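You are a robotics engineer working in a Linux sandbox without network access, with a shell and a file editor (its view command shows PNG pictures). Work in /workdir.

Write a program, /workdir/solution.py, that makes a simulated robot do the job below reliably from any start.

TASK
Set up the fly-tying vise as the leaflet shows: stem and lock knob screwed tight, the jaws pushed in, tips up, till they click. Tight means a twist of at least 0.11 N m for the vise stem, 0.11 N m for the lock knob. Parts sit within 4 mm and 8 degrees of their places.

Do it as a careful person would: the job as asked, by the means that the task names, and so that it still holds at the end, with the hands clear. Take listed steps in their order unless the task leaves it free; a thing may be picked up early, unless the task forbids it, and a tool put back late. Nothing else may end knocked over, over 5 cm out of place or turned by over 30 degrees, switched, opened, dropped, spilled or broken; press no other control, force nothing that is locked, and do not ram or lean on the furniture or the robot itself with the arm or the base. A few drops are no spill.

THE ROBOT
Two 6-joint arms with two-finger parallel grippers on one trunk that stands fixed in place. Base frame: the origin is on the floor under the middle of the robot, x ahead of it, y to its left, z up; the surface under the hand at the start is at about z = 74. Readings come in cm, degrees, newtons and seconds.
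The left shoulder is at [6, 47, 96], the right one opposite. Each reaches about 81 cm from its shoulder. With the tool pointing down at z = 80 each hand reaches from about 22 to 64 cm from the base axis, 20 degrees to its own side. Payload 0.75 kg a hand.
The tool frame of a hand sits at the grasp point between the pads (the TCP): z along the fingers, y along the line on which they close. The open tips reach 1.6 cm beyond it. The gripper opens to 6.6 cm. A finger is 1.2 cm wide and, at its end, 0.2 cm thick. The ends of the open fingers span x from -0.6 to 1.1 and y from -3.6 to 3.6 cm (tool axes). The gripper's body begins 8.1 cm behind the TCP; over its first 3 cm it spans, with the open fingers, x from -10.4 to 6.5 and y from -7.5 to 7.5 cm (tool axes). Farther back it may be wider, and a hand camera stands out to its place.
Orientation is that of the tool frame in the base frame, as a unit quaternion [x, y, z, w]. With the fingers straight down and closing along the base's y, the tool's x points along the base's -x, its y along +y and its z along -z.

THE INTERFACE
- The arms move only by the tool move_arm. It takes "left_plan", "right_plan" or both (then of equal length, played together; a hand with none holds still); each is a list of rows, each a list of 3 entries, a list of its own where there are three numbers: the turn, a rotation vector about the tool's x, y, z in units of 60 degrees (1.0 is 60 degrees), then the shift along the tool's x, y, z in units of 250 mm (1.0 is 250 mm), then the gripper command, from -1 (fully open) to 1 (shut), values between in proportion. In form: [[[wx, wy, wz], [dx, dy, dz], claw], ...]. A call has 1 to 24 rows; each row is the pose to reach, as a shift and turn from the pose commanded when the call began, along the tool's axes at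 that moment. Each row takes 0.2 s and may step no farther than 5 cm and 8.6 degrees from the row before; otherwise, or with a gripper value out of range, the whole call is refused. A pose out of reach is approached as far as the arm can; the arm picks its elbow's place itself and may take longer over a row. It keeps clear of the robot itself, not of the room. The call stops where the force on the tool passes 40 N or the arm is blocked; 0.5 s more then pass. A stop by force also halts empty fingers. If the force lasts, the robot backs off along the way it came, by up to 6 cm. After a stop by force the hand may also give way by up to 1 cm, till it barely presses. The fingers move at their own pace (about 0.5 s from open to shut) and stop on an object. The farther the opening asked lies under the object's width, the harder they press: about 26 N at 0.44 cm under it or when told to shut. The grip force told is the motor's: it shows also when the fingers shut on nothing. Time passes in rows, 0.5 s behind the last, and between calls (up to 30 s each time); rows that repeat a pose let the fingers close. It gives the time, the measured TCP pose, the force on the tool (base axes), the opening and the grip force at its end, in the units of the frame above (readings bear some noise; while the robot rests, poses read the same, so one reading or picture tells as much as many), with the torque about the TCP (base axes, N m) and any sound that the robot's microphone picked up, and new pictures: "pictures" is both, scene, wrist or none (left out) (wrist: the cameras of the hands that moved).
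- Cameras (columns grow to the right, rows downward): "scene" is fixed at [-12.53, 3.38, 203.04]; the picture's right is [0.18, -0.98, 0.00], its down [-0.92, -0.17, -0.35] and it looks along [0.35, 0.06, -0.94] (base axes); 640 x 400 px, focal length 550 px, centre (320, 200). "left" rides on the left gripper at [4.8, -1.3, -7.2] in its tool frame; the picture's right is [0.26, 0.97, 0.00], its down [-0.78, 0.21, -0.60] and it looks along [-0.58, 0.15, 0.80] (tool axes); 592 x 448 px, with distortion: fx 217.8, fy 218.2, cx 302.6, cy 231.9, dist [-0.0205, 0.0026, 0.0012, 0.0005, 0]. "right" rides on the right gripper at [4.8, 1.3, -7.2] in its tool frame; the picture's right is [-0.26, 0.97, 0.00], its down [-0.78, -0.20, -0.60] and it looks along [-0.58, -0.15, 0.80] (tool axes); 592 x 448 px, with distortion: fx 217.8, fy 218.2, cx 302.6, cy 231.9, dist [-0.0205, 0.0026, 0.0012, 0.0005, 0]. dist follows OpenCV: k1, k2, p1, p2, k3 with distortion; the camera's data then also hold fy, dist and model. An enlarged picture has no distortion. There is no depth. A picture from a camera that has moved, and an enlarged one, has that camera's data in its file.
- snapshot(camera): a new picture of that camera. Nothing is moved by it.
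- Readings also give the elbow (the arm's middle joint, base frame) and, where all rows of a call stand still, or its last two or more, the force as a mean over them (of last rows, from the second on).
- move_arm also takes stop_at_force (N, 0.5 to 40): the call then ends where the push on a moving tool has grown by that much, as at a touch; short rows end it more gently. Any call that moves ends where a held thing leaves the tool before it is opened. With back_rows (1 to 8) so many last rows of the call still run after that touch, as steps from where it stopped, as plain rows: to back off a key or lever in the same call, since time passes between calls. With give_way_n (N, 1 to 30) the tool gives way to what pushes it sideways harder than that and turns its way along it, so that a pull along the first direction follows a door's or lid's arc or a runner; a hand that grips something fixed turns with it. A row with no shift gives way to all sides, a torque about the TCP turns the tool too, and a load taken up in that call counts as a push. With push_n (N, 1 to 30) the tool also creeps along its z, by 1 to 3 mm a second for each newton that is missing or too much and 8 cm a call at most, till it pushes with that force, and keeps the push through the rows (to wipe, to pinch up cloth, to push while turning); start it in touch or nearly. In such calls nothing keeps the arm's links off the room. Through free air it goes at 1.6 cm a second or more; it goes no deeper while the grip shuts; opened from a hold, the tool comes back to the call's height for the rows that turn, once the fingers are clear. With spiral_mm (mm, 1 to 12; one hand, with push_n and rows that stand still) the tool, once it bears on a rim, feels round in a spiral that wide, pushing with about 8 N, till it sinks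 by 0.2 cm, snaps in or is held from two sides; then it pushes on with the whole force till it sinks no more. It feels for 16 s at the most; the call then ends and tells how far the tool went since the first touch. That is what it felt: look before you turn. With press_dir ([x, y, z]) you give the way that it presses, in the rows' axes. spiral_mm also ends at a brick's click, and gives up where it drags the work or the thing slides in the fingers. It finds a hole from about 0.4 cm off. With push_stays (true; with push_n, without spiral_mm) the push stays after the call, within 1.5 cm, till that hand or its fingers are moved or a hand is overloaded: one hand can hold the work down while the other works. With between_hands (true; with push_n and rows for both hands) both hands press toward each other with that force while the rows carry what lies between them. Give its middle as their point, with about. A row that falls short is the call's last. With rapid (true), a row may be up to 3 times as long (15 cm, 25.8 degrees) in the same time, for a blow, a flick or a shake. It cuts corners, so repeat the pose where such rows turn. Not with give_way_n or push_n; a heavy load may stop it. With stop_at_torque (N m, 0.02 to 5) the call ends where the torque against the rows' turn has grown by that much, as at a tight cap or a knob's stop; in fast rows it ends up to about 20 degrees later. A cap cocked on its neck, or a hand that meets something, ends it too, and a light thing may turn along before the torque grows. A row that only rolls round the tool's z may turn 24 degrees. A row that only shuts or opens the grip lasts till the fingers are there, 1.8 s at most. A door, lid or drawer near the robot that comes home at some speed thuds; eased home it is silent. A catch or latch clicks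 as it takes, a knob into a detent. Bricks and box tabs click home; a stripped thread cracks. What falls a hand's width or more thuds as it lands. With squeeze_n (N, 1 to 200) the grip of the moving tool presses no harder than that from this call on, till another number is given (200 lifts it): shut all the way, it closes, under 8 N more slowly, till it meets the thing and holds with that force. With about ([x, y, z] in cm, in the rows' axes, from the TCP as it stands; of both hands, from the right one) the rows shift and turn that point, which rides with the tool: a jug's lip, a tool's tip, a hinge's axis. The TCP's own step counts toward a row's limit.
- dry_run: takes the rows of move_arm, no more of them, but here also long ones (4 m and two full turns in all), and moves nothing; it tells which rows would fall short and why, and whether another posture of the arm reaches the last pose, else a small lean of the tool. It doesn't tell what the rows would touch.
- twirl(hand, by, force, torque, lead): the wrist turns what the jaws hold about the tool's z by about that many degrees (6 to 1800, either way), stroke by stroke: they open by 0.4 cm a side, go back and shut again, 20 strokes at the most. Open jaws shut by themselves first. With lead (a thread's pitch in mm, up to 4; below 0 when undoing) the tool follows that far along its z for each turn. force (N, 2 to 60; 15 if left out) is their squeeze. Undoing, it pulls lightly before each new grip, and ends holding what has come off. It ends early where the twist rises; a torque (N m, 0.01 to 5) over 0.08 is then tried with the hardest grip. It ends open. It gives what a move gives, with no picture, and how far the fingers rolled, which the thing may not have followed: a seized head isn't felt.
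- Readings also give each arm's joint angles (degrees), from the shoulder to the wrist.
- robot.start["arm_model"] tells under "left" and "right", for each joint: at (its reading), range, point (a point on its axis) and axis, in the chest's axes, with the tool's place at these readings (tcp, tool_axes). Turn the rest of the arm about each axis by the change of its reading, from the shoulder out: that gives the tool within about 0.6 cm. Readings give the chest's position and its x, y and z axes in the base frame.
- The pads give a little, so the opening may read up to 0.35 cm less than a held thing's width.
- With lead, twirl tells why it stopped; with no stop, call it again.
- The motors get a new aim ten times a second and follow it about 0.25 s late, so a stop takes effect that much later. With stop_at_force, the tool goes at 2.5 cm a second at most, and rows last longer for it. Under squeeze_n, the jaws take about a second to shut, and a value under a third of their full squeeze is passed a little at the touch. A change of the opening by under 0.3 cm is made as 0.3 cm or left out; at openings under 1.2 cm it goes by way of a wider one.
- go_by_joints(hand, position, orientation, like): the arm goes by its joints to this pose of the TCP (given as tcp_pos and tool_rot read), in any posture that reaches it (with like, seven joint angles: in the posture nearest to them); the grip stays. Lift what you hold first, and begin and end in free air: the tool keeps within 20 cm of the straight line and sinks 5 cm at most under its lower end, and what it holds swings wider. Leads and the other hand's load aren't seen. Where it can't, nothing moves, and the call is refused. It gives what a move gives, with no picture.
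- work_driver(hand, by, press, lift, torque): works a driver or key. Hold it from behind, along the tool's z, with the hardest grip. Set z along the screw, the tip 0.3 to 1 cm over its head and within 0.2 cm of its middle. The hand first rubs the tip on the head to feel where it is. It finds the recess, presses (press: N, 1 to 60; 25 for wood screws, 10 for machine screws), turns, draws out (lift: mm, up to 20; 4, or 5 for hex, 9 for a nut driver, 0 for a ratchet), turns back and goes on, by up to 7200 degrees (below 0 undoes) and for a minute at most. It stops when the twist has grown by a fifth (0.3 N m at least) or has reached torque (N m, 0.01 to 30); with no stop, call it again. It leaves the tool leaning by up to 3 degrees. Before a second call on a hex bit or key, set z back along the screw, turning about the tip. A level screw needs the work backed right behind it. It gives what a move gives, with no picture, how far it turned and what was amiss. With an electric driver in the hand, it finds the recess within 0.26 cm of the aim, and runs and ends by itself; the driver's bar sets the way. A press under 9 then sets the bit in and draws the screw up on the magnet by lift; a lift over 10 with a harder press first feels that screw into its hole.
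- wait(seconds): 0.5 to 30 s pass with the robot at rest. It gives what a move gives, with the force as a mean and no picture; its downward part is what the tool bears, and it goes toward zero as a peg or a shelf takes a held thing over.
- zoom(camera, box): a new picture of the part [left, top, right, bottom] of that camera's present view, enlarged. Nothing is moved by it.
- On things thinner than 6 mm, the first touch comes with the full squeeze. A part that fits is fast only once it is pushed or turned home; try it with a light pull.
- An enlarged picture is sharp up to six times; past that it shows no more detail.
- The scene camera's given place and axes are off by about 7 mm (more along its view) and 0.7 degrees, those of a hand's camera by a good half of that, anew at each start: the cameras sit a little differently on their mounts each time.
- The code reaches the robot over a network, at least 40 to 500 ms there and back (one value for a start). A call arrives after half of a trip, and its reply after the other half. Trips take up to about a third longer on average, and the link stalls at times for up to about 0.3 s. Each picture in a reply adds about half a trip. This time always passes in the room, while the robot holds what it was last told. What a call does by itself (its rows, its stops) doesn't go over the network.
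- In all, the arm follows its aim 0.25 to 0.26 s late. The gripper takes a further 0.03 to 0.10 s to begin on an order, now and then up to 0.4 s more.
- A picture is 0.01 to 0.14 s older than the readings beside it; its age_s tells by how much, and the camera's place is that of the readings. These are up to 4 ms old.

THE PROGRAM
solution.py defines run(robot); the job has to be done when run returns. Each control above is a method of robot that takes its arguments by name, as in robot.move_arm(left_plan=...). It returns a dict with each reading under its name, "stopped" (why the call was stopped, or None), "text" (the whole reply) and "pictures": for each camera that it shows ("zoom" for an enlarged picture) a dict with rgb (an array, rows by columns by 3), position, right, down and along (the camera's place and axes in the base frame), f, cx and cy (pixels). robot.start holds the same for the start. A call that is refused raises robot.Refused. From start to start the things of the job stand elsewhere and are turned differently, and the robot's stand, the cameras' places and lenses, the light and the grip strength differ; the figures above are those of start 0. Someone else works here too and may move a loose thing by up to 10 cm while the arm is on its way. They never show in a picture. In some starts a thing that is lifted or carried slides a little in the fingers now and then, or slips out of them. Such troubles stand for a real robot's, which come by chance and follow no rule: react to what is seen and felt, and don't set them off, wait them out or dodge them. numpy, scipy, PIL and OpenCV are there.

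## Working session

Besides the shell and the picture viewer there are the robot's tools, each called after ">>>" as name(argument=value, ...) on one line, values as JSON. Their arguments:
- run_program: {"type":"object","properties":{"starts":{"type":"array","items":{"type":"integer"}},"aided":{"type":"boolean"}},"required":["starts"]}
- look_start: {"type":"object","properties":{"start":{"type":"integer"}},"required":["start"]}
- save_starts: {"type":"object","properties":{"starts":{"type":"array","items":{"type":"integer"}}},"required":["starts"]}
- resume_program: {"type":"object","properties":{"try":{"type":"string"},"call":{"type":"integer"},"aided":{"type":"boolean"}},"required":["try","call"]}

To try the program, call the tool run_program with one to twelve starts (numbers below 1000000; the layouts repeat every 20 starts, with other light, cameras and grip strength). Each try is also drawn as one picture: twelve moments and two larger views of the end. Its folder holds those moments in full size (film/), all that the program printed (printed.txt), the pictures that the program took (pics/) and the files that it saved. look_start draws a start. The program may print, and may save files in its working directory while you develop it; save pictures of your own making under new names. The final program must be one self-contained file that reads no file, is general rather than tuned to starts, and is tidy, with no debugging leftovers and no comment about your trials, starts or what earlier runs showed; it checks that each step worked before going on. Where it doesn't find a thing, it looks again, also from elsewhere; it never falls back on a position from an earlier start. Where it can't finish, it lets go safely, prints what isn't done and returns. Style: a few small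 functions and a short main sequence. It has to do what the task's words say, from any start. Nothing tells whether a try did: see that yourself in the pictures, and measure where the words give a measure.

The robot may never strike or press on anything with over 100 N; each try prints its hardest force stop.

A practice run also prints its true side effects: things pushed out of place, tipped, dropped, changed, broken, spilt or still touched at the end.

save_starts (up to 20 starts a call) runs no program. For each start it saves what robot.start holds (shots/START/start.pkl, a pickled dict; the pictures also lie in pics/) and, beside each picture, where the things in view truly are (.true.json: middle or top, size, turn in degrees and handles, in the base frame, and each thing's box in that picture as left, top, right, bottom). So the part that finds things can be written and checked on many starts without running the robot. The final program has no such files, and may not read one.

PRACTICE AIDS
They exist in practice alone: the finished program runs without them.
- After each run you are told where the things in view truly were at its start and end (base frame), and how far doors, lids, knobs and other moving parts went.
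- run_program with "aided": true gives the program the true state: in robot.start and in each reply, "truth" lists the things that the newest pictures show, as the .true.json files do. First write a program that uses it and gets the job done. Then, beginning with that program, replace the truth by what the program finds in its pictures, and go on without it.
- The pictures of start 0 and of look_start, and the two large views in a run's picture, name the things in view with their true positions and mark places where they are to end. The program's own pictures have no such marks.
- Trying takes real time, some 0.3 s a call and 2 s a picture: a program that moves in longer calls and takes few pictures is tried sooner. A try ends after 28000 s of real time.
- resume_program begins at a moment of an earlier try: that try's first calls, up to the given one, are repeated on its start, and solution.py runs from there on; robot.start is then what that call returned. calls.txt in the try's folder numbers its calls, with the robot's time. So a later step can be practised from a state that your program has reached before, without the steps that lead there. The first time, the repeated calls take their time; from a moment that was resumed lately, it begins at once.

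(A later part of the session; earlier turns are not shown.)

```bash
cd /workdir && cat src/job.py
```

```text
# ---------------------------------------------------------------- looking about

OUTLOOKS = {"left": [(38, 15), (53, 15), (55, 38), (39, 42)], "right": [(38, -18), (52, -15), (51, 4), (37, 0)]}


def nearer(arms, spot):
    return min(arms, key=lambda arm: norm(spot - shoulder(arm.side)))


def survey(arms, wanted, outlooks=None):
    """Photographs the table from above, from new places each time, until the wanted things are found."""
    world = arms[0].world
    rounds = [{side: np.add(spots, by) for side, spots in OUTLOOKS.items()} for by in ((0, 0), (-5, 6), (5, -6))]
    for spots in [outlooks] * bool(outlooks) + rounds:
        pictures = []
        for arm in arms:
            for spot in spots.get(arm.side, ()):
                arm.other.travel(PARKED)
                if arm.face(np.r_[spot, TABLE_HEIGHT], 36):
                    pictures.append(arm.wide_picture())
                    world.keep(pictures[-1], f"view {len(pictures)}")
        if world.knows("pedestal"):
            arms[0].travel(PARKED)
            watch(arms[1], apply(world.pose("pedestal"), 12 * Z), 32)
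            pictures.append(arms[1].wide_picture())
        take_stock(world, pictures, wanted[-1] if world.knows("pedestal") else None)
        if all(map(world.knows, wanted)):
            return
    raise Trouble("not found: " + ", ".join(name for name in wanted if not world.knows(name)))


def watch(arm, spot, distance=24):
    """Has the free hand look at a spot from the side, across the other camera's line of sight."""
    world = arm.world
    sight = unit(spot - world.pose(arm.other.side + " camera")[:3, 3])
    ring, azimuths = spot + circle(1.6, 0, sides=6), heading(spot - shoulder(arm.side)) + np.arange(-60, 61, 15)

    def dislike(eye):
        blockers = [(frame(-eye[:3]) @ pose, solids) for pose, solids in world.obstacles([arm.side, "stem", "table"])]
        return 1.5 * (unit(spot - eye[:3]) @ sight) ** 2 + hidden(ring - eye[:3], blockers).mean()

    return arm.face(spot, distance, (70, 60, 80, 50, 40), azimuths, dislike)


def read_square(arm):
    """Looks closely at the stem's square to learn how it is turned."""
    world = arm.world
    top = apply(world.pose("stem"), 15.8 * Z)
    arm.other.travel(PARKED)
    arm.face(top, 19, (50, 40, 60, 30, 15), heading(top - shoulder(arm.side)) + np.arange(-45, 46, 15))
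    if not arm.look("stem", at=top, margin=3):
        raise Trouble("the stem is not where it was")
    trials = []
    for yaw in range(0, 90, 15):
        trial = world.fork()
        trial.value["stem"] = world.value["stem"] @ turn(Z, yaw)
        trial.loosen("stem", doubt(0.02, 0, 0.02, 6))
        trials.append((trial.fit(arm.latest, "stem") or 1, trial))
    log('square', [(round(float(m), 2), round(wrap(heading(t.pose('stem')[:3, 0]), 90))) for m, t in trials], truth('stem'))  #dev
    world.__dict__ = min(trials, key=lambda trial: trial[0])[1].__dict__


def place_of(world, name, short=0.0):
    """Where a part is to be set, or that far short of it, turned about its axis no more than it has to be."""
    goal, pose = seat(world, name) @ frame(-PLACES[name][1] * short), world.pose(name)
    yaw = heading((inv(goal) @ aligning(pose[:3, 2], goal[:3, 2]) @ pose)[:3, 0])
    return goal @ turn(Z, yaw - wrap(yaw, PERIODS.get(name, 360)))


def miss(world, name):
    """How far a part is off its place, along and about the axes of that place, in cm and degrees."""
    return offset(np.eye(4), inv(place_of(world, name)) @ world.pose(name)) * np.repeat([1, 180 / np.pi], 3)


def sunk(world, name):
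    """How deep a part is in its seat, or minus one if it is beside it."""
    (_, way, run), off = PLACES[name], miss(world, name)[:3]
    return off @ way + run if norm(np.cross(off, way)) < 0.3 + 0.03 * run else -1


# ---------------------------------------------------------------- taking and laying down

def approach(arm, name, grasp):
    """Brings the open hand round a part, looking on the way."""
    world = arm.world
    arm.other.park()
    arm.set_gap(HANDLES[name][1] + SPREAD)
    arm.travel(world.pose(name) @ grasp @ shift(z=-7))
    for back in 3, 0:
        if not arm.look(name):
            raise Trouble("the " + name + " is not where it was")
        arm.slide(world.pose(name) @ grasp @ shift(z=-back))
    arm.settle(world.pose(name) @ grasp, 0.25)


def holds(arm, name):
    return -0.55 < arm.gap - HANDLES[name][1] < 0.3


def grip(arm, name):
    """Shuts the hand on a part, which then lies squarely between the fingers."""
    world, (points, _, sides) = arm.world, HANDLES[name]
    arm.set_gap(0)
    arm.rest()
    log('grip', name, arm.gap, (inv(arm.pose) @ world.pose(name))[:3, 3])  #dev
    if not holds(arm, name):
        raise Trouble("the grip on the " + name + " missed")
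    pose = inv(arm.pose) @ world.pose(name)
    handle = min(apply(pose, points), key=norm)
    across = pose[:3, :3] @ (pose[1, :3] * ([1, 1, 0] if len(sides) > 2 else Y))
    pose = frame(handle * [1, 0, 1]) @ aligning(across, Y) @ frame(-handle) @ pose
    spread = np.r_[0.15, 0.07, 0.15, np.radians([1.2, 3, 1.2])]
    world.put(name, arm.pose @ pose, spread, arm.side, apply(arm.pose, handle))


def take(arms, name, goals):
    """Grips a part with the hand that can best bring it to one of the goals. Gives that arm, or None."""
    world = arms[0].world
    ends = [world.pose(name) @ flip for flip in [np.eye(4), shift(z=6.5) @ UPSIDE_DOWN][:1 + (name == "sleeve")]]
    plans = [(*choose(arm, name, pose, *goals), arm, pose) for arm in arms for pose in ends]
    cost, grasp, _, arm, pose = min(plans, key=lambda plan: plan[0])
    if grasp is None:
        return None
    log('plan', name, arm.side, '%.2f' % cost, grasp[:3, 3], 'tilt %.0f' % (angle(-grasp[:3, 2], Z) * np.sign(-grasp[2, 0])))  #dev
    if pose is not ends[0]:
        world.put(name, pose, doubt(0.4, 3), world.parent[name])
    approach(arm, name, grasp)
    grip(arm, name)
    return arm


def fetch(arms, name):
    """Takes up a part for the vise; if no hand can bring it there at once, it is first laid down more handily."""
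    world = arms[0].world
    if name == "stem":
        read_square(nearer(arms, world.pose(name)[:3, 3]))
    arm = direct = take(arms, name, goals_for(world, name))
    if not direct:
        places = spare_places(arms, name)
        arm = take(arms, name, places)
    if not arm:
        raise Trouble("there is no way to take the " + name)
    arm.slide(shift(z=3) @ arm.pose)
    arm.look(name)
    if not direct:
        lay_aside(arm, name, places)


def hand_for(arm, name, goal):
    """The tool pose that brings a held part to a goal."""
    return goal @ inv(arm.world.value[name])


def let_go(arm, name, parent, spread):
    world = arm.world
    world.attach(name, parent)
    arm.set_gap(HANDLES[name][1] + SPREAD)
    arm.rest()
    world.loosen(name, spread)
    arm.slide(arm.pose @ shift(z=-6))


def lay_aside(arm, name, places):
    """Lays a held part down in one of some spare places."""
    goal = choose(arm, name, None, *places)[2]
    if goal is None:
        raise Trouble("there is no place to lay the " + name + " down")
    log('aside', name, err(np.eye(4), goal))  #dev
    arm.other.travel(PARKED)
    arm.travel(hand_for(arm, name, shift(z=3) @ goal))
    arm.look(name)
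    arm.slide(hand_for(arm, name, shift(z=-0.3) @ goal), 4)
    let_go(arm, name, "table", doubt(0.2, 4, 0.2, 4))
    if not arm.look(name):
        raise Trouble("the " + name + " has rolled away")


def draw_near(arm):
    """Slides the pedestal towards the arm if the hand could not stand upright over the top of the stem."""
    world, start = arm.world, arm.world.pose("pedestal")
    out = (start[:3, 3] - shoulder(arm.side)) * [1, 1, 0]
    if norm(out) < FARTHEST:
        return
    pull = unit(out) * (FARTHEST - 0.7) - out
    grasp = choose(arm, "pedestal", start, *only(frame(pull) @ start))[1]
    if grasp is None:
        raise Trouble("the pedestal is out of reach")
    approach(arm, "pedestal", grasp)
    arm.set_gap(0)
    begin = aim = arm.pose
    for _ in range(3):
        left = (pull - offset(begin, arm.pose)[:3]) * [1, 1, 0]
        if norm(left) > 0.4:
            arm.slide(frame(left) @ aim, 4, aim)
            aim = frame(left) @ aim
    arm.slide(arm.pose, 4, aim)
    moved = offset(begin, arm.pose)[:3] * [1, 1, 0]
    arm.set_gap(HANDLES["pedestal"][1] + SPREAD)
    arm.rest()
    world.put("pedestal", frame(moved) @ world.pose("pedestal"), doubt(0.3, 0, 0, 8))
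    arm.slide(arm.pose @ shift(z=-7))
    if not arm.look("pedestal"):
        raise Trouble("the pedestal is not where it was drawn")
    log('pulled', pull, moved, true_rel())  #dev


# ---------------------------------------------------------------- setting parts on the vise

def inspect(arm, name):
    """Both cameras look closely at where a held part meets the vise. Tells whether either saw the part."""
    world, host = arm.world, {"stem": "pedestal", "jaws": "head", "knob": "head"}.get(name, "stem")
    for looker in arm, arm.other:
        world.loosen(looker.side, doubt(0.08, 0.1))
    world.loosen(name, doubt(0.04, 0.3))
    world.loosen("pedestal", doubt(0.08, 0, 0, 0.5))
    return any([looker.look(name, host, at=world.pose(name)[:3, 3], margin=4) for looker in (arm.other, arm)])


def mate(arm, name):
    """Pecks with a held part at the mouth of its seat until it has gone in."""
    world, trim, (_, way, run) = arm.world, np.zeros(3), PLACES[name]
    enough = min(0.7 * run, 0.45)

    def goal(depth):
        return hand_for(arm, name, frame(place_of(world, name)[:3, :3] @ trim) @ place_of(world, name, run - depth))

    def push(depths, shakes, newtons):
        arm.creep([goal(depth) for depth in depths], shakes, np.outer(newtons, place_of(world, name)[:3, :3] @ way))
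        inspect(arm, name)
        log('peck', name, miss(world, name), 'sunk %.2f' % sunk(world, name), 'trim', trim, LAST[arm.side + '_contact_force'], true_rel(name))  #dev
        return sunk(world, name)

    for _ in range(8):
        arm.slide(goal(-0.9), 5)
        if not inspect(arm, name):
            raise Trouble("the " + name + " is not in the hand")
        arm.settle(goal(-0.9), 0.6)
        depth = push(np.minimum(np.arange(14) * 0.15 - 1, 0.25), np.r_[np.linspace(2.6, 0.7, 6), 0, [1.2] * 6, 0],
                     np.clip(np.arange(14) * 1.5 - 12, 0, 4))
        if -0.5 < depth < enough:
            depth = push([0.3] * 8, [2] * 7 + [0], np.linspace(4, 7, 8))
        if depth > enough:
            return
        trim -= 0.35 * np.clip(miss(world, name)[:3], -0.6, 0.6) * (way == 0)
    raise Trouble("the " + name + " does not go in")


def guide(arm, name, goal):
    """Moves a held part that is on the stem to a goal, with a slight shake so that it doesn't catch."""
    start = arm.world.pose(name)
    shares = np.r_[np.linspace(0, 1, int(distance(start, goal) / 0.4) + 4), 1, 1]
    for part in np.array_split(shares, len(shares) // 24 + 1):
        arm.creep([hand_for(arm, name, nudge(start, s * offset(start, goal))) for s in part],
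                  np.r_[np.full(len(part) - 1, 1.2), 0])
        log('guide', name, miss(arm.world, name), LAST[arm.side + '_contact_force'])  #dev


def amiss(world, name, slack=1.0):
    off = miss(world, name)
    return off[2] > 0.25 * slack or abs(off[5]) > 3 * slack


def lay(arm, name, short=0.0):
    """Takes a part down the stem to its place, or that far short of it, sets it right by sight and lets go."""
    world = arm.world
    guide(arm, name, place_of(world, name, short or -0.3))
    watch(arm.other, place_of(world, name, short + 1)[:3, 3])
    for _ in range(0 if short else 4):
        world.loosen(name, doubt(0.1, 1, 0.1, 1))
        world.loosen("pedestal", doubt(0.1, 0, 0, 1))
        for looker in arm.other, arm:
            looker.look(name, "pedestal")
        log('lay', name, miss(world, name), LAST[arm.side + '_contact_force'], true_rel(name))  #dev
        if not amiss(world, name, 0.5):
            break
        guide(arm, name, place_of(world, name, -0.5))
    let_go(arm, name, "pedestal", doubt(0.1, 2, 1 if short else 0.2, 2))
    if not any([looker.look(name, "pedestal") for looker in (arm.other, arm)]):
        raise Trouble("the " + name + " has not stayed where it was laid")
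    log('laid', name, miss(world, name), true_rel(name))  #dev


def set_in(arm, name):
    """Carries a held part to the vise and sets it on."""
    world, (_, way, run) = arm.world, PLACES[name]
    goal = choose(arm, name, None, *goals_for(world, name))[2]
    if goal is None:
        raise Trouble("the " + name + " lies badly in the hand")
    short = round(-way @ (inv(seat(world, name)) @ goal)[:3, 3], 1)
    arm.travel(hand_for(arm, name, goal @ frame(way * (short - run - 2.5))))
    watch(arm.other, place_of(world, name, run + 0.4)[:3, 3])
    for looker in arm.other, arm:
        looker.look(*dict.fromkeys([name, "stem", "pedestal"]))
    mate(arm, name)
    checkpoint([arm, arm.other][::-HANDED[arm.side]], name + '_in')  #dev
    if name in THREADS:
        arm.rest()
        arm.slide(arm.pose)
        let_go(arm, name, "pedestal", doubt(0.05, 1, 0.1, 4))
    else:
        lay(arm, name, short)


# ---------------------------------------------------------------- screwing

# For each threaded part: the height at which it is turned, its width there, its lead, and its height when tight.
THREADS = {"stem": (16.7, 0.8, 0.125, 1.8), "knob": (1.9, 2.38, 0.1, 18.6)}
FARTHEST = 55.2


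def straddle(arm, name):
    """Brings the open hand down over a threaded part that sits in its place."""
    world, (height, width, *_) = arm.world, THREADS[name]

    def grasp():
        pose = world.pose(name)
        options = spun(frame(apply(pose, height * Z)) @ pointing(heading(pose[:3, 0]), 0), range(0, 360, 90))
        return options[np.abs(arm.joints_for(options)[:, 5]).argmin()]

    arm.travel(PARKED)
    watch(arm.other, apply(world.pose(name), (height - 1) * Z))
    if not arm.other.look(name, at=apply(world.pose(name), (height - 1) * Z), margin=3):
        raise Trouble("the " + name + " has not stayed in its seat")
    arm.set_gap(width + SPREAD)
    arm.travel(grasp() @ shift(z=-3.5))
    for back in 2, 0:
        arm.look(name, "pedestal", at=apply(world.pose(name), (height - 2) * Z), margin=5)
        arm.settle(grasp() @ shift(z=-back))
    log('straddle', err(grasp(), arm.pose), miss(world, name), true_rel(name))  #dev


def tighten(arm, name):
    """Turns a part home stroke by stroke, in short steps where it may come tight. Gives the twist reached."""
    world, (_, width, lead, home), sign = arm.world, THREADS[name], HANDED[arm.side]
    free, posture = 360 * (world.value[name][2, 3] - home) / lead - 450, arm.joints
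    arm.play(arm.command_for(posture, 0)[None])
    idle = np.median([arm.roll(degrees) for degrees in (-30, 10, 10, 10)][1:])
    arm.set_gap(0)
    if abs(arm.gap - width + 0.1) > 0.25:
        raise Trouble("the grip on the " + name + " missed")
    turned, twists, gap = 0, [0], arm.gap
    while turned < 2600 and twists[-1] < 0.19 and min(twists[-4:]) < 0.12:
        if sign * arm.aim[5] > 150:
            arm.set_gap(width + 1.4)
            arm.roll(-270)
            arm.hold(posture, 0.7)
            arm.set_gap(0)
        step = min(165 - sign * arm.aim[5], max(free - turned, 30 if twists[-1] < 0.06 else 6))
        twists.append(arm.roll(step) - idle)
        turned += step
        log('turn %.0f twist %.2f idle %.2f lag %.1f gap %.2f z %.2f' % (turned, twists[-1], idle, (arm.aim - arm.joints)[5], arm.gap, arm.pose[2, 3]))  #dev
    arm.roll(-4)
    arm.set_gap(width + SPREAD)
    arm.rest()
    return max(twists)


def screw(arm, name):
    """Screws a part tight, and checks by sight that it is down."""
    world, (height, _, _, home) = arm.world, THREADS[name]
    straddle(arm, name)
    checkpoint([arm, arm.other], name + '_straddled')  #dev
    twist = tighten(arm, name)
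    yaw = wrap(heading((inv(world.pose("pedestal")) @ arm.pose)[:3, 1]), 90)
    world.put(name, world.pose("pedestal") @ shift(z=home) @ turn(Z, yaw), doubt(0.02, 0.1, 0.15, 4), "pedestal")
    world.loosen("pedestal", doubt(0.3, 0, 0, 3))
    arm.slide(shift(z=3) @ arm.pose)
    arm.look("pedestal", name)
    arm.other.look(name, at=apply(world.pose(name), (height - 1) * Z), margin=3)
    log('tight', name, 'hand yaw %.1f' % yaw, rel(world, name), true_rel(name))  #dev
    return twist > 0.12


# ---------------------------------------------------------------- the job

def free_hands(arms, name):
    """Lets go safely of whatever is held, and backs both hands away."""
    world = arms[0].world
    for arm in arms:
        arm.play(arm.aim[None])
        arm.rest()
        if world.parent.get(name) == arm.side and holds(arm, name):
            if sunk(world, name) > 0.3:
                let_go(arm, name, "pedestal", STRAYS["pedestal"])
            else:
                arm.slide(frame(world.pose("pedestal")[:3, :3] @ PLACES[name][1] * -2) @ arm.pose)
                lay_aside(arm, name, spare_places(arms, name))
        elif arm.clearance(arm.joints[None]) < 2.5:
            arm.set_gap(max(arm.gap, HANDLES[name][1] + SPREAD))
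            arm.slide(arm.pose @ shift(z=-5))


def recover(arms, name):
    """After some trouble, frees the hands and finds out anew where the part and the things round it are."""
    world, outlooks = arms[0].world, None
    free_hands(arms, name)
    if world.knows(name):
        spot = world.pose(name)[:3, 3]
        outlooks = {nearer(arms, spot).side: [spot[:2] + [0, 5], spot[:2] - [0, 5]]}
    world.parent.pop(name, None)
    survey(arms, ["pedestal", name], outlooks)


def advance(arms, name):
    """Takes the next step for a part, by where it is now. Tells whether it is done."""
    world, where = arms[0].world, arms[0].world.parent[name]
    if where == "table":
        if name == "stem":
            draw_near(arms[0])
        fetch(arms, name)
    elif where in HANDED:
        set_in(arms[where == "right"], name)
    elif name in THREADS:
        return screw(arms[0], name)
    elif amiss(world, name):
        arm = take(arms, name, only(place_of(world, name)))
        if not arm:
            raise Trouble("the " + name + " cannot be reached to set it right")
        lay(arm, name)
    else:
        return True
    return False


def install(arms, name):
    """Works on a part until it is done, and goes on after troubles."""
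    troubles = []
    for _ in range(20):
        try:
            if troubles[-1:] == [True] or not arms[0].world.knows(name):
                recover(arms, name)
            troubles.append(False)
            checkpoint(arms, '%s_%d' % (name, len(troubles)))  #dev
            if advance(arms, name):
                return
        except Trouble as trouble:
            log('TROUBLE', trouble); print('TROUBLE', trouble)  #dev
            troubles.append(True)
            if sum(troubles) > 5:
                raise
    raise Trouble("the " + name + " keeps ending up amiss")
```

```bash
cd /workdir && cat src/arm.py
```

```text
# ---------------------------------------------------------------- moving and looking

PLAY, SAG = np.array([0.3, 0.72, 0.48, 0.22, 0.15, 0.22]), np.array([0, 1.3, 0.9, 0, 0, 0])
STIFFNESS, SIDEWAYS = np.array([1.3, 3.5, 4.0, 0.8, 1.4, 0.5]), np.array([True, False, False, True, False, True])
PARKED, OPEN = np.array([10.0, -25, 110, 0, 85, 10]), 6.6


def read_pose(reply, side):
    return frame(reply[side + "_tcp_pos"], Rotation.from_quat(reply[side + "_tool_rot"]).as_matrix())


def camera_pose(data):
    return frame(data["position"], Rotation.from_matrix(np.c_[data["right"], data["down"], data["along"]]).as_matrix())


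def pointing(azimuth, tilt):
    """The tool turned down and then tilted towards an azimuth, with its camera on the lower side."""
    return turn(Z, azimuth) @ turn(Y, 180 - tilt)


def densified(path, step):
    pieces = [np.linspace(a, b, int(np.abs(b - a).max() / step) + 2)[1:] for a, b in zip(path, path[1:])]
    return np.vstack([path[0], *pieces])


def strides(poses):
    """The distances and angles from each pose to the next."""
    turns = Rotation.from_matrix(poses[:, :3, :3])
    return norm(np.diff(poses[:, :3, 3], axis=0), axis=1), np.degrees((turns[:-1].inv() * turns[1:]).magnitude())


class Arm:
    """One arm. Poses given to it are true ones: its errors, sag and friction are made up for."""

    def __init__(self, robot, world, side):
        self.robot, self.world, self.side, self.lens = robot, world, side, robot.start["pictures"][side]
        self.mount = inv(read_pose(robot.start, side)) @ camera_pose(self.lens)
        self.lag, self.claw, self.wood, self.other, self.latest = np.zeros(6), -1.0, None, None, None
        world.add_hand(side, self.mount)
        self.read(robot.start)
        self.aim = self.command_for(self.joints, self.lag)

    @property
    def pose(self):
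        return self.world.pose(self.side)

    def read(self, reply):
        joints = np.delete(reply[self.side + "_joint angles"], 2)
        self.joints = sharpened(self.side, joints, read_pose(reply, self.side))
        self.gap = reply[self.side + "_finger_gap"]
        self.world.hand_read(self.side, self.joints, self.gap)

    def command_for(self, joints, lag):
        return joints + lag - SAG * leverage(self.side, joints)

    def joints_for(self, poses):
        true = joint_angles(self.side, poses)
        return true - self.world.joint_errors(self.side, true - self.world.joint_errors(self.side, true))

    def rows(self, commands):
        steps = inv(hand_pose(self.side, self.aim)) @ hand_pose(self.side, commands)
        turns = Rotation.from_matrix(steps[:, :3, :3]).as_rotvec(degrees=True)
        return [[(t / 60).tolist(), (s / 25).tolist(), self.claw] for t, s in zip(turns, steps[:, :3, 3])]

    def play(self, commands, **options):
        reply = self.robot.move_arm(**{self.side + "_plan": self.rows(commands)}, pictures="none", **options)
        self.read(reply)
        self.aim = np.copy(self.joints if reply["stopped"] else commands[-1])
        if reply["stopped"] and "stop_at_force" not in options:
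            raise Trouble(f"the {self.side} arm was stopped: {reply['stopped']}")
        return reply

    def rest(self):
        """Takes it that the hand hangs free, so that what it is off its command is friction and sag alone."""
        self.lag = np.clip((self.aim - self.command_for(self.joints, 0) + self.lag) / 2, -PLAY, PLAY)
        self.aim = self.command_for(self.joints, self.lag)

    def leads(self, path):
        """How far the command has to lead each joint along a path to overcome its friction."""
        lags = [self.lag]
        for move in np.diff(path, axis=0):
            lags.append(np.clip(lags[-1] + 8 * move, -PLAY, PLAY))
        self.lag = lags[-1]
        return np.array(lags)

    def commands(self, path, speed):
        """Joint commands along a path, one a row."""
        path = densified(path, 0.2)
        commands = densified(np.vstack([self.aim, self.command_for(path, self.leads(path))]), 0.3)
        cm, degrees = strides(hand_pose(self.side, commands))
        effort = np.cumsum(np.maximum(cm / (speed / 5), degrees / min(7.5, speed)))
        return commands[1:][np.searchsorted(effort, np.linspace(0, effort[-1], int(effort[-1]) + 2)[1:])]

    def follow(self, path, speed=21, touching=False):
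        commands = self.commands(path, speed)
        for part in np.array_split(commands, len(commands) // 24 + 1):
            self.play(part)
        if not touching:
            self.rest()

    def straight(self, start, goal):
        """The postures along a straight line near the present pose."""
        twist = offset(start, goal)
        shares = np.linspace(0, 1, int(norm(twist * np.repeat([1, 20], 3))) + 2)
        return self.joints_for(np.array([nudge(start, s * twist - self.world.value[self.side]) for s in shares]))

    def slide(self, goal, speed=8, start=None):
        """Moves straight to a pose. With a start, the hand is in touch and its command goes on from there."""
        path = self.straight(self.pose if start is None else start, goal)
        if np.abs(np.diff(path, axis=0)).max() > 40:
            raise Trouble("the wrist is at the end of its travel")
        return self.follow(path, speed, touching=start is not None)

    def lean(self, forces):
        """How far the commands have to lead the soft joints for the hand to push with these forces."""
        here, *others = neighbours(self.side, self.joints)
        return np.dot(forces, np.transpose([(other - here)[:3, 3] for other in others])) / np.radians(10) / STIFFNESS

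    def creep(self, poses, shakes, forces=0 * Z):
        """Goes through near poses, one a row, while a shake frees the joints that set the hand sideways of friction."""
        path = self.joints_for(np.array([nudge(pose, -self.world.value[self.side]) for pose in poses]))
        lags = self.leads(np.vstack([self.joints, path]))[1:]
        onward = np.clip(12 * np.diff(path, axis=0, prepend=path[:1]), -1, 1)
        lags[:, SIDEWAYS] = (PLAY * (onward + (shakes * np.resize([1, -1], len(path)))[:, None]))[:, SIDEWAYS]
        self.lag = lags[-1]
        return self.play(self.command_for(path, lags) + self.lean(forces))

    def settle(self, goal, within=0.15):
        """Brings the free hand to a near pose as exactly as it can."""
        for _ in range(4):
            miss = distance(self.pose, goal)
            if miss > 1.2:
                self.slide(goal)
            elif miss > within:
                self.creep([goal] * 7, np.r_[np.linspace(2.6, 0.7, 6), 0])
                self.rest()

    def roll(self, degrees):
        """Turns the hand about its own axis by the last joint alone. Gives the twist then felt about the upright."""
        turns = np.linspace(0, degrees, int(abs(degrees) / 23) + 2)[1:]
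        return self.play(self.aim + np.outer(turns, np.eye(6)[5] * HANDED[self.side]))[self.side + "_wrist_torque"][2]

    def hold(self, joints, share=1.0):
        """Moves the command by a share of what the arm is off a posture, except for the last joint."""
        self.play((self.aim + share * (joints - self.joints) * (np.arange(6) < 5))[None])

    def press(self, direction, newtons, **options):
        """Lets the robot creep in a direction (base frame) until it pushes that hard."""
        ends = hand_pose(self.side, self.straight(self.pose, frame(direction) @ self.pose))
        way = unit((inv(ends[0]) @ ends[-1])[:3, 3]).tolist()
        reply = self.play(np.tile(self.aim, (options.pop("rows", 3), 1)), push_n=newtons, press_dir=way, **options)
        self.aim = self.command_for(self.joints, self.lag)
        return reply

    def set_gap(self, gap, **options):
        self.claw = float(np.clip(1 - 2 * gap / OPEN, -1, 1))
        return self.play(self.aim[None], **options)

    def clearance(self, path, most=3.0):
        """How near the hand, its load and the forearm come to anything along a path of postures."""
        world, load = self.world, self.world.riders(self.side)
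        points = np.vstack([hand_cloud(round(self.gap, 1))]
                           + [apply(inv(self.pose) @ world.pose(name), cloud(SHAPES[name])) for name in load])
        return self.room(hand_pose(self.side, path + world.joint_errors(self.side, path)), points, load, most)

    def room(self, poses, points, ignored=(), most=3.0):
        world = self.world
        most = clearance(np.vstack([apply(pose, points) for pose in poses]), world.obstacles([self.side, *ignored]), most)
        for thin in {"stem", "cradle"}.intersection(world.things()).difference(ignored):
            rods = apply(world.pose(thin), cloud(SHAPES[thin]))
            most = clearance(rods, [(pose, HAND_BODY) for pose in poses], most + 0.4) - 0.4
        return most

    def travel(self, pose_or_joints):
        """Goes through free air by the joints, lifting and drawing in the arm as far as is needed."""
        goal = pose_or_joints if pose_or_joints.ndim == 1 else self.joints_for(pose_or_joints)
        if np.abs(self.joints - goal).max() < 1.5:
            return
        wanted, routes = min(2.5, self.clearance(np.array([self.joints, goal])) - 0.3), []
        for lift, fold in (0, 0), (6, 0), (12, 0), (14, 10), (22, 5), (30, 20), (42, 20), (55, 35):
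            ups = np.clip([self.joints, goal] + np.array([0, -lift, fold, 0, 0, 0]), LOWEST - 3, HIGHEST + 3)
            path = np.array([self.joints, *ups, goal])
            routes.append((self.clearance(densified(path, 2.5)), path))
            if routes[-1][0] >= wanted:
                break
        room, path = max(routes, key=lambda route: route[0])
        if room < min(wanted, 0):
            raise Trouble("there is no free way for the " + self.side + " arm")
        for _ in range(3):
            self.follow(path)
            path = np.array([self.joints, goal])
            if np.abs(path[0] - goal).max() < 1.5:
                break

    def park(self):
        if not self.world.riders(self.side):
            self.travel(PARKED)

    def face(self, target, distance, tilts=(0, 15, 30, 45), azimuths=range(-90, 91, 15), dislike=None):
        """Points the camera at a spot from a handy direction. Tells whether there was one."""
        ways = list(itertools.product(tilts, azimuths))
        poses = np.array([frame(target) @ pointing(a, t) @ shift(1, 0, 7 - distance) for t, a in ways])
        joints = self.joints_for(poses)
        cost = strain(joints) + np.abs(joints - self.joints).max(1) / 300 + [tilts.index(t) / 6 for t, _ in ways]
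        cost += [dislike(pose @ self.mount[:, 3]) for pose in poses] if dislike else 0
        for k in np.argsort(cost)[:min(25, np.isfinite(cost).sum())]:
            if self.clearance(joints[k][None]) > 2.5:
                self.travel(joints[k])
                return True
        return False

    def picture(self, points):
        """A picture enlarged to just take in the points."""
        lens, seen = self.lens, apply(inv(self.world.pose(self.side + " camera")), points)
        size = np.array(lens["rgb"].shape[1::-1])
        pixels = np.clip([lens["cx"], lens["cy"]] + lens["f"] * seen[:, :2] / np.maximum(seen[:, 2:], 1), 0, size)
        half = size / 2 * np.clip((np.ptp(pixels, axis=0) / size).max(), 0.18, 1)
        middle = np.clip((pixels.min(0) + pixels.max(0)) / 2, half, size - half)
        box = np.r_[middle - half, middle + half].round().astype(int).tolist()
        data = self.robot.zoom(camera=self.side, box=box)["pictures"]["zoom"]
        self.joints = sharpened(self.side, self.joints, camera_pose(data) @ inv(self.mount))
        self.world.hand_read(self.side, self.joints, self.gap)
        first = self.wood is None
        self.wood = wood_colour(data["rgb"]) if first else self.wood
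        self.latest = Picture(self.side, data, self.wood)
        if first:
            self.world.fit(self.latest, self.side)
        return self.latest

    def wide_picture(self):
        return self.picture(apply(self.pose, block((-1.5, 6), (-5, 5), (0, 1.6))))

    def look(self, *names, at=None, margin=1.5):
        """Takes a picture of a thing, or of a spot, and fits what shows. Tells whether the first thing fitted."""
        world = self.world
        spots = np.vstack([apply(world.pose(name), CORNERS[name]) for name in names]) if at is None else at[None]
        picture = self.picture((spots[:, None] + margin * np.vstack([np.eye(3), -np.eye(3)])).reshape(-1, 3))
        fitted = [world.track(picture, name) for name in names]
        for other in RESTS if at is None else ():
            if world.knows(other) and other not in (*names, "leaflet"):
                world.fit(picture, other, 0.3)
        return fitted[0]
```

```bash
cd /workdir && cat src/plan.py
```

```text
# ---------------------------------------------------------------- choosing grasps

# For each part: the points at which it is gripped, its width there, and the sides from which the hand may come.
HANDLES = {"pedestal": ([2.3 * Z], 2.76, ANY_WAY), "stem": ([4.5 * Z, 6.5 * Z, 8.5 * Z], 1.2, ANY_WAY),
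           "dish": ([Z], 2.2, ANY_WAY), "sleeve": ([5.5 * Z, 4 * Z], 1.8, ANY_WAY), "cradle": ([Z], 2.18, ANY_WAY),
           "head": ([1.1 * Z + 0.3 * X], 2.34, (0, 180)), "knob": ([Z], 2.38, ANY_WAY), "jaws": ([3.9 * X], 1.52, (0, 180))}
TILTS = [sign * tilt for tilt in (0, 12, 24, 34, 42, 50, 58, 66, 75, 90, 105, 120, 135, 150, 165) for sign in (1, -1)][1:]
SPREAD = 1.6
# For each part, in the leaflet's order: where it is set on its host, the way it goes in, and for how far.
PLACES = {"stem": (shift(z=2.3) @ turn(Z, -6), -Z, 0.5), "dish": (shift(z=4.6), -Z, 14.8),
          "sleeve": (shift(z=6.6), -Z, 12.8), "cradle": (shift(z=13.1) @ turn(Z, -50), -Z, 6.3),
          "head": (shift(z=14.6), -Z, 3.0), "knob": (shift(z=17.35), -Z, 0.3), "jaws": (shift(1.58, 0, 1.1), -X, 2.0)}
HOSTS = {name: "pedestal" for name in PLACES} | {"head": "stem", "knob": "stem", "jaws": "head"}
PERIODS = {"stem": 90, "sleeve": 1, "knob": 1}


def seat(world, name):
    return world.pose(HOSTS[name]) @ PLACES[name][0]


def spun(pose, yaws=ANY_WAY):
    return products([pose], [turn(Z, yaw) for yaw in yaws])


@functools.cache
def grasps(name):
    """Tool poses in the part's frame, and what speaks against each."""
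    points, _, sides = HANDLES[name]
    poses = products([frame(point) for point in points], spun(np.eye(4), sides), [pointing(0, t) for t in TILTS],
                     [shift(-0.2, 0, -depth) for depth in (0, 0.5, 0.9, 1.15)])
    lever, blind = norm(poses[:, :3, 3], axis=1), poses[:, 2, 0] > 0.3
    costs = np.resize([0, 0.05, 0.15, 0.5], len(poses)) + 0.08 * lever + 0.35 * blind
    on_rest = (poses[:, 2, 3] + (poses[:, 2, :3] @ HAND_CORNERS.T).min(1) < -0.58) & (name == "jaws")
    return poses, np.where(on_rest, np.inf, costs)


def effort(arm, poses):
    """How awkward tool poses are for an arm; endless where it can't take them."""
    lowest = poses[..., 2, 3] + (poses[..., 2, :3] @ HAND_CORNERS.T).min(-1) - arm.world.pose("table")[2, 3]
    joints = joint_angles(arm.side, poses) - arm.world.value[arm.side + " errors"][:6]
    return strain(joints) + np.where((lowest > 0.25) & (poses[..., 2, 2] < 0.2), 0, np.inf)


def room_to_grip(arm, name, grasp, pose, entry):
    """How freely the hand gets to and from a part at this pose, and holds it at the entry pose."""
    open_hand, hand = hand_cloud(HANDLES[name][1] + SPREAD), pose @ grasp
    room = clearance(apply(grasp, open_hand), [(np.eye(4), SHAPES[name])], 0.6) + 0.1
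    for poses in [hand], [hand @ shift(z=-3), hand @ shift(z=-7), entry @ grasp]:
        if room > 0:
            room = arm.room(poses, open_hand, [name] + [arm.other.side] * (not arm.world.riders(arm.other.side)), room)
    return room


def choose(arm, name, start, goals, entries, goal_costs):
    """The best way for an arm to bring a part to one of the goals, each by way of its entry pose.

    The part is taken at start, or is in the hand if that is None. Gives the cost, the grasp and the goal."""
    if start is None:
        options, costs, needed = inv(arm.world.value[name])[None], np.zeros(1), -0.15
    else:
        (options, costs), needed = grasps(name), 0
        costs = costs + effort(arm, start @ options) + 0.3 * effort(arm, start @ options @ shift(z=-7))
    options, costs = options[costs < np.inf], costs[costs < np.inf]
    ends = [effort(arm, poses[:, None] @ options) for poses in (goals, entries)]
    totals = costs + np.maximum(*ends) + np.reshape(goal_costs, (-1, 1))
    rooms, best = {}, (np.inf, None, None)

    def room(grasp, pose, entry):
        key = (np.round(pose @ grasp, 1) + 0).tobytes()
        if key not in rooms:
            rooms[key] = room_to_grip(arm, name, grasp, pose, entry)
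        return rooms[key]

    for g, k in zip(*np.unravel_index(np.argsort(totals, axis=None), totals.shape)):
        if totals[g, k] >= best[0] or len(rooms) > (3000 if best[1] is None else 600):
            break
        least = 0.7 if start is None else room(options[k], start, start)
        least = min(least, room(options[k], goals[g], entries[g])) if least > needed else least
        cost = totals[g, k] + 0.7 - least + 12 * max(0, 0.25 - least)
        if least > needed and cost < best[0]:
            best = cost, options[k], goals[g]
    return best


def only(goal):
    return goal[None], goal[None], 0


def goals_for(world, name):
    """The poses in which a part may be let go on the vise, their entry poses, and what speaks against each."""
    (_, way, run), shorts = PLACES[name], np.array([0, 4, 6, 8] if name == "dish" else [0])
    places = spun(seat(world, name), range(0, 360, max(PERIODS.get(name, 360), 15)))
    goals, entries = [products(places, [frame(-way * short) for short in by]) for by in (shorts, 0 * shorts + run + 1)]
    return goals, entries, np.resize(0.6 * np.sqrt(shorts), len(goals))


def spare_places(arms, name):
    """Clear places to lay a part down, each with how hard it is to bring it to the vise from there, like goals_for."""
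    world, poses, costs = arms[0].world, [], []
    others = world.obstacles([name, *HANDED, "table", "stem board", "jaws board"])
    spots = sorted(itertools.product(range(30, 54, 3), range(-14, 30, 3), [0]), key=lambda s: norm(np.subtract(s, (35, 2, 0))))
    for rest in RESTS[name][0]:
        corners, found = apply(rest, CORNERS[name]), 0
        rest = frame(-corners.mean(0) * [1, 1, 0] - corners[:, 2].min() * Z) @ rest
        for spot in spots:
            level = {world.height_at(point) for point in spot + circle(np.ptp(corners, axis=0)[:2].max() / 2 + 1, 0, sides=8)}
            turned = products([frame(spot + max(level) * Z)], spun(np.eye(4), range(0, 360, 45)), [rest])
            if found < 3 and len(level) == 1 and clearance(np.vstack([apply(p, CORNERS[name]) for p in turned]), others, 4) > 3:
                found += 1
                for pose in turned:
                    if name not in ROUND or abs(rest[2, 2]) < 0.9 or not np.allclose(pose[:3, 3], poses[-1][:3, 3] if poses else 0):
                        onward = min(choose(arm, name, pose, *goals_for(world, name))[0] for arm in arms)
                    poses.append(pose)
                    costs.append(min(onward, 6) + angle(pose[:3, 2], Z) / 60)
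    poses = np.reshape(poses, (-1, 4, 4))
    return poses, shift(z=3) @ poses, np.array(costs)
```

```bash
cd /workdir && cat src/head.py src/geo.py src/shapes.py src/kin.py
```

```text
"""Sets up the fly-tying vise with two soft arms, guided by models of the parts fitted to the hand cameras' pictures."""

import copy
import functools
import itertools

import cv2
import numpy as np
from numpy.linalg import inv, norm
from scipy.spatial import ConvexHull
from scipy.spatial.transform import Rotation


class Trouble(Exception):
    """A step did not work out."""


# ---------------------------------------------------------------- geometry (cm, degrees, 4x4 poses)

X, Y, Z = np.eye(3)


def unit(v):
    return np.asarray(v, float) / norm(v)


def frame(position, axes=np.eye(3)):
    pose = np.eye(4)
    pose[:3, :3], pose[:3, 3] = axes, position
    return pose


def shift(x=0.0, y=0.0, z=0.0):
    return frame([x, y, z])


def turn(axis, degrees):
    return frame(np.zeros(3), Rotation.from_rotvec(unit(axis) * np.radians(degrees)).as_matrix())


def aligning(a, b):
    """The least turn that takes direction a to direction b."""
    return frame(np.zeros(3), Rotation.align_vectors([b], [a])[0].as_matrix())


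def apply(pose, points):
    return np.asarray(points) @ pose[:3, :3].T + pose[:3, 3]


def nudge(pose, twist):
    """A pose shifted by twist[:3] and turned about its own origin by twist[3:] (radians)."""
    return frame(pose[:3, 3] + twist[:3], Rotation.from_rotvec(twist[3:]).as_matrix() @ pose[:3, :3])


def offset(start, goal):
    """The twist that nudges start onto goal."""
    return np.r_[goal[:3, 3] - start[:3, 3], Rotation.from_matrix(goal[:3, :3] @ start[:3, :3].T).as_rotvec()]


def distance(a, b):
    """How far apart two poses are, with ten degrees counted as a centimetre."""
    return norm(offset(a, b) * np.repeat([1, 5.7], 3))


def products(*choices):
    """All products of one pose from each list."""
    return functools.reduce(lambda a, b: (a[:, None] @ np.array(b)).reshape(-1, 4, 4), choices, np.eye(4)[None])


def heading(v):
    return np.degrees(np.arctan2(v[1], v[0]))


def angle(a, b):
    return np.degrees(np.arccos(np.clip(unit(a) @ unit(b), -1, 1)))


def wrap(degrees, period=360.0):
    return (degrees + period / 2) % period - period / 2


def circle(radius, z, x=0.0, sides=28):
    a = np.arange(sides) * 2 * np.pi / sides
    radius *= 1 + 3.3 / sides ** 2
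    return np.c_[x + radius * np.cos(a), radius * np.sin(a), np.full(sides, z)]


def square(half, z):
    return np.array([[half, half, z], [-half, half, z], [-half, -half, z], [half, -half, z]])


def drum(radius, low, high, chamfer=0.0, x=0.0):
    """The corners of an upright cylinder with chamfered rims."""
    rings = {(radius - chamfer, low), (radius, low + chamfer), (radius, high - chamfer), (radius - chamfer, high)}
    return np.vstack([circle(r, z, x) for r, z in sorted(rings)])


def rod(start, end, radius):
    axis = np.subtract(end, start)
    return apply(frame(start) @ aligning(Z, axis), np.vstack([circle(radius, z, sides=14) for z in (0, norm(axis))]))


def block(xs, ys, zs, bevel=0.0):
    """The corners of a box with bevelled edges."""
    corners = np.array(list(itertools.product(xs, ys, zs)), float)
    inward = np.sign(corners.mean(0) - corners) * bevel
    return np.unique(np.vstack([corners + inward * (1 - axis) for axis in np.eye(3)]), axis=0)


def mirrored(corners):
    return np.vstack([corners, np.multiply(corners, [1, -1, 1])])


class Solid:
    """A convex piece. It hides things and blocks the hand; if it has a paint, its edges are sought in pictures."""

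    def __init__(self, points, paint=None, creases=True):
        self.points, self.paint, self.hull = np.asarray(points, float), paint, ConvexHull(points)
        self.planes = np.unique(self.hull.equations.round(4), axis=0)
        self.centre = (self.points.min(0) + self.points.max(0)) / 2
        self.radius = norm(self.points - self.centre, axis=1).max()
        face, corner = np.divmod(np.arange(self.hull.neighbors.size), 3)
        other = self.hull.neighbors.ravel()
        normals = self.hull.equations[face, :3], self.hull.equations[other, :3]
        ends = [self.points[self.hull.simplices[face, (corner + k) % 3]] for k in (1, 2)]
        bend = (normals[0] * normals[1]).sum(1)
        real = (face < other) & (bend < 0.9999)
        self.edges = np.stack([*ends, *normals], axis=1)[real]
        self.sharp = (bend[real] < 0.85) & creases

    def mark(self, line, normal):
        """Adds a closed line drawn on one face, such as the rim of a hole."""
        normals = np.tile(normal, (len(line), 1))
        self.edges = np.concatenate([self.edges, np.stack([line, np.roll(line, 1, 0), normals, normals], axis=1)])
        self.sharp = np.r_[self.sharp, np.ones(len(line), bool)]
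        return self

    def cloud(self):
        """Points spread over the surface."""
        spacing = 0.6 if self.paint else 1.3
        n = int(2 * self.radius / spacing) + 1
        weights = np.array([(i, j, n - i - j) for i in range(n + 1) for j in range(n + 1 - i)]) / n
        points = np.vstack([self.points, *(weights @ self.points[self.hull.simplices])])
        return points[np.unique(np.round(points / spacing) @ [1, 1e3, 1e6], return_index=True)[1]]

    def gap(self, points):
        return (points @ self.planes[:, :3].T + self.planes[:, 3]).max(-1)

    def hides(self, eye, points):
        """Which of the points lie behind this solid as seen from the eye."""
        rays, middle = points - eye, self.centre - eye
        along = np.clip(rays @ middle / (rays * rays).sum(1), 0, 1)
        near = norm(rays * along[:, None] - middle, axis=1) < self.radius
        slope = rays[near] @ self.planes[:, :3].T + 1e-12
        meet = -(self.planes[:, :3] @ eye + self.planes[:, 3] + 0.015) / slope
        near[near] = np.where(slope < 0, meet, 0).max(1, initial=0) < np.where(slope > 0, meet, 1).min(1, initial=1)
        return near


def cloud(solids):
    return np.vstack([solid.cloud for solid in solids])


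def clearance(points, obstacles, most=3.0):
    """The least distance from the points to the obstacles, a list of poses with their solids."""
    for pose, solids in obstacles:
        local = apply(inv(pose), points)
        low, high = local.min(0) - most, local.max(0) + most
        for solid in solids:
            first, last = solid.hull.min_bound, solid.hull.max_bound
            if (first < high).all() and (last > low).all():
                near = local[((local > first - most) & (local < last + most)).all(1)]
                most = min(most, solid.gap(near).min(initial=most))
    return most


# ---------------------------------------------------------------- the things and the hands

TABLE_HEIGHT, BOARD, PLATE = 74.0, 0.8, 1.65
UPRIGHT, UPSIDE_DOWN, LYING, ON_SIDE = np.eye(4), turn(X, 180), turn(Y, 90), [turn(X, 90), turn(X, -90)]


def tube(radius, bore, height, paint):
    return Solid(drum(radius, 0, height, 0.05), paint, False).mark(circle(bore, height), Z).mark(circle(bore, 0), -Z)


def part_shapes():
    """Parts that go on the stem have its axis as their z and point along x. The first solid is the one looked for."""
    level = shift(z=1.1) @ LYING
    return {
        "table": [Solid(block((18, 110), (-70, 90), (-5, 0))), Solid(block((-20, 19), (-70, 70), (0, 10)))],
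        "pedestal": [Solid(block((-3.5, 11.5), (-5.5, 5.5), (0.04, PLATE), 0.32), "green", False),
                     Solid(drum(1.4, 1.45, 2.8, 0.15), "steel").mark(circle(0.53, 2.8), Z)],
        "stem board": [Solid(block((-9, 9), (-8, 8), (0, 0.73)), "brown"),
                       Solid(drum(1.37, 0.73, 2) + [5, 4, 0], "brown")],
        "jaws board": [Solid(block((-10.5, 10.5), (-9.5, 9.5), (0, 0.73)), "brown")],
        "leaflet": [Solid(mirrored([(0, 21, 0.6), (0.4, 21, 0), (14.9, 21, 26.5), (15.3, 21, 26.3)]), "white", False)],
        "stem": [Solid(drum(0.6, 2.8, 14.6), "steel"), Solid(drum(1.08, 1, 2.8, 0.08), "steel", False).mark(circle(1, 2.8), Z),
                 Solid(np.vstack([circle(0.27, 0), drum(0.38, 0.25, 1)]), "steel", False), Solid(drum(0.28, 16.6, 17.6, 0.07), "steel", False),
                 Solid(np.vstack([square(0.4, 14.6), square(0.4, 16.5), square(0.3, 16.6)]), "steel")],
        "dish": [Solid(drum(3.2, 0, 1.36, x=5.4), "white").mark(circle(2.9, 1.36, 5.4), Z),
                 tube(1.1, 0.63, 2, "white"), Solid(block((1, 2.2), (-0.6, 0.6), (0, 0.9)), "white")],
        "sleeve": [tube(0.9, 0.72, 6.5, "brass")],
        "cradle": [tube(1.09, 0.72, 2, "black"), Solid(rod((1.1, 0, 1.1), (12.6, 0, 1.1), 0.17), "steel", False),
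                   *[Solid(rod((13, 0, 3.7), end, 0.18), "steel", False)
                     for end in ((13, 0, 1.5), (13, 1, 4.65), (13, -1, 4.65))]],
        "head": [Solid(block((1.17, 3.58), (-1.08, 1.08), (0.02, 2.18)), "blue").mark(apply(level, square(0.43, 3.58)), X),
                 Solid(block((-1.17, 1.17), (-1.17, 1.17), (0, 2.2)), "blue")
                 .mark(square(0.44, 2.2), Z).mark(square(0.44, 0), -Z),
                 Solid(apply(level, drum(0.8, -2.4, -1, 0.08)), "brass", False),
                 Solid(rod((-2.95, -0.2, 1.1), (-2.95, -3.4, 1.1), 0.22), "steel", False),
                 Solid(rod((-3.1, -3.4, 1.1), (-4.3, -3.4, 1.1), 0.42), "black", False)],
        "knob": [Solid(drum(1.19, 0.52, 1.5, 0.08), "brass", False).mark(circle(0.29, 1.5), Z),
                 Solid(drum(0.79, 0, 0.52), "brass").mark(circle(0.29, 0), -Z)],
        "jaws": [Solid(block((2, 5.82), (-0.76, 0.76), (-0.77, 0.77), 0.08), "black", False),
                 Solid(apply(LYING, np.vstack([square(0.29, 0), square(0.4, 0.14), square(0.4, 2)])), "steel"),
                 Solid(mirrored([(2.75, 0.3, 0.77), (5.3, 0.3, 0.77), (2.75, 0.3, 1.15), (5.3, 0.3, 1.3)]), "brass"),
                 Solid(mirrored([(5.82, 0.6, -0.6), (5.82, 0.6, 0.72), (7.3, 0.45, 0.3), (9.2, 0.13, 1.73),
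                                 (9.2, 0.13, 2.02)]), "steel", False)]}


SHAPES = part_shapes()
CORNERS = {name: np.vstack([solid.points for solid in solids]) for name, solids in SHAPES.items()}
HAND_BODY = [Solid(block((-2.7, 3.3), (-7.6, 7.6), (-11.5, -8))), Solid(block((-3, 3), (-3.5, 3.5), (-24, -11.5))),
             Solid(mirrored([(-10.6, 2.4, -9.8), (-10, 2.4, -14.6), (-6, 2.4, -8.7), (-2.7, 2.4, -11), (-2.7, 2.4, -14)])),
             Solid(mirrored([(3.3, 2.3, -7.4), (3.3, 2.3, -9), (5.6, 2.3, -9.2), (6.7, 2.3, -7.9), (5.6, 2.3, -6.9)]))]


@functools.lru_cache(200)
def fingers(gap):
    tip = [(x, y, 1.6) for x in (-0.2, 0.8) for y in (0.03, 0.2)]
    root = [(-2.25, 0.58, -4.5), (-2.25, 2.6, -4.5), (2.15, 0.58, -4.5), (2.15, 2.6, -4.5)]
    pieces = (np.array(tip + root), "black"), (block((-2.7, 3.1), (0.55, 3.3), (-8.2, -4), 0.5), None)
    return [Solid((points + [0, gap / 2, 0]) * [1, s, 1], paint, False) for points, paint in pieces for s in (1, -1)]


@functools.lru_cache(200)
def hand_cloud(gap):
    return cloud(fingers(gap) + HAND_BODY)


HAND_CORNERS = np.unique(np.vstack([solid.points for solid in fingers(3) + HAND_BODY]) * [1, 0, 1], axis=0)
# ---------------------------------------------------------------- the arms' kinematics

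UPPER_ARM, FOREARM, HAND, ELBOW_SET = 30.594, 30.0, 20.0, 11.31
HANDED = {"left": -1, "right": 1}
LOWEST, HIGHEST = np.array([-80, -95, 22, -172, 12, -172]), np.array([110, 66, 168, 172, 120, 172])


def spin(axis, degrees):
    """Turn matrices about the y (1) or z (2) axis for any array of angles."""
    cos, sin = np.cos(np.radians(degrees)), np.sin(np.radians(degrees))
    a, b = (axis + 1) % 3, (axis + 2) % 3
    matrix = np.zeros(np.shape(cos) + (3, 3))
    matrix[..., axis, axis], matrix[..., a, a], matrix[..., b, b] = 1, cos, cos
    matrix[..., a, b], matrix[..., b, a] = -sin, sin
    return matrix


def shoulder(side):
    return np.array([6.0, -47.0 * HANDED[side], 96.0])


def hand_pose(side, joints):
    """The tool poses for joint angles (..., 6)."""
    q, sign = np.moveaxis(joints, -1, 0), HANDED[side]
    waist = spin(2, sign * q[0])
    upper, fore = waist @ spin(1, q[1] + ELBOW_SET), waist @ spin(1, q[1] + q[2])
    pose = np.zeros(np.shape(q[0]) + (4, 4))
    pose[..., :3, :3], pose[..., 3, 3] = fore @ spin(2, sign * q[3]) @ spin(1, q[4]) @ spin(2, sign * q[5]), 1
    pose[..., :3, 3] = shoulder(side) + UPPER_ARM * upper[..., 2] + FOREARM * fore[..., 2] + HAND * pose[..., :3, 2]
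    return pose


def joint_angles(side, poses):
    """The joint angles for tool poses (..., 4, 4), with the elbow up and the wrist always bent the same way."""
    sign, out = HANDED[side], np.moveaxis(poses[..., :3, 3] - HAND * poses[..., :3, 2] - shoulder(side), -1, 0)
    span, pitch = norm(out, axis=0), np.degrees(np.arctan2(np.hypot(out[0], out[1]), out[2]))
    at_shoulder, at_wrist = [np.degrees(np.arccos(np.clip((a * a + span ** 2 - b * b) / (2 * a * span), -1, 1)))
                             for a, b in ((UPPER_ARM, FOREARM), (FOREARM, UPPER_ARM))]
    rest = np.swapaxes(spin(2, heading(out)) @ spin(1, pitch + at_wrist), -1, -2) @ poses[..., :3, :3]
    return np.stack([sign * heading(out), pitch - at_shoulder - ELBOW_SET, at_shoulder + at_wrist + ELBOW_SET,
                     sign * heading([rest[..., 0, 2], rest[..., 1, 2]]),
                     np.degrees(np.arccos(np.clip(rest[..., 2, 2], -1, 1))),
                     sign * heading([-rest[..., 2, 0], rest[..., 2, 1]])], axis=-1)


def neighbours(side, joints):
    """The tool pose, and the six poses with one joint turned by a tenth of a degree."""
    return hand_pose(side, joints[..., None, :] + np.vstack([np.zeros(6), np.eye(6) * 0.1]))


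def leverage(side, joints):
    """How far the hand's weight sinks for a turn of each joint, in half metres a radian."""
    poses = neighbours(side, joints)
    heights = poses[..., 2, 3] - 11 * poses[..., 2, 2]
    return (heights[..., :1] - heights[..., 1:]) / np.radians(0.1) / 50


def sharpened(side, joints, pose):
    """Rounded joint readings, made finer by the tool pose read with them."""
    here, *others = neighbours(side, joints)
    weights = np.repeat([6, 30], 3)
    slopes = np.array([offset(here, other) * weights for other in others]) / 0.1
    return joints + np.linalg.solve(slopes @ slopes.T + np.eye(6), slopes @ (offset(here, pose) * weights))


def strain(joints):
    """How awkward postures are: it grows near the joints' limits and a straight wrist, and is endless beyond them."""
    room = np.minimum(joints - LOWEST, HIGHEST - joints)
    return np.where((room > 0).all(-1), np.exp(-np.abs(room) / 12).sum(-1), np.inf)
```

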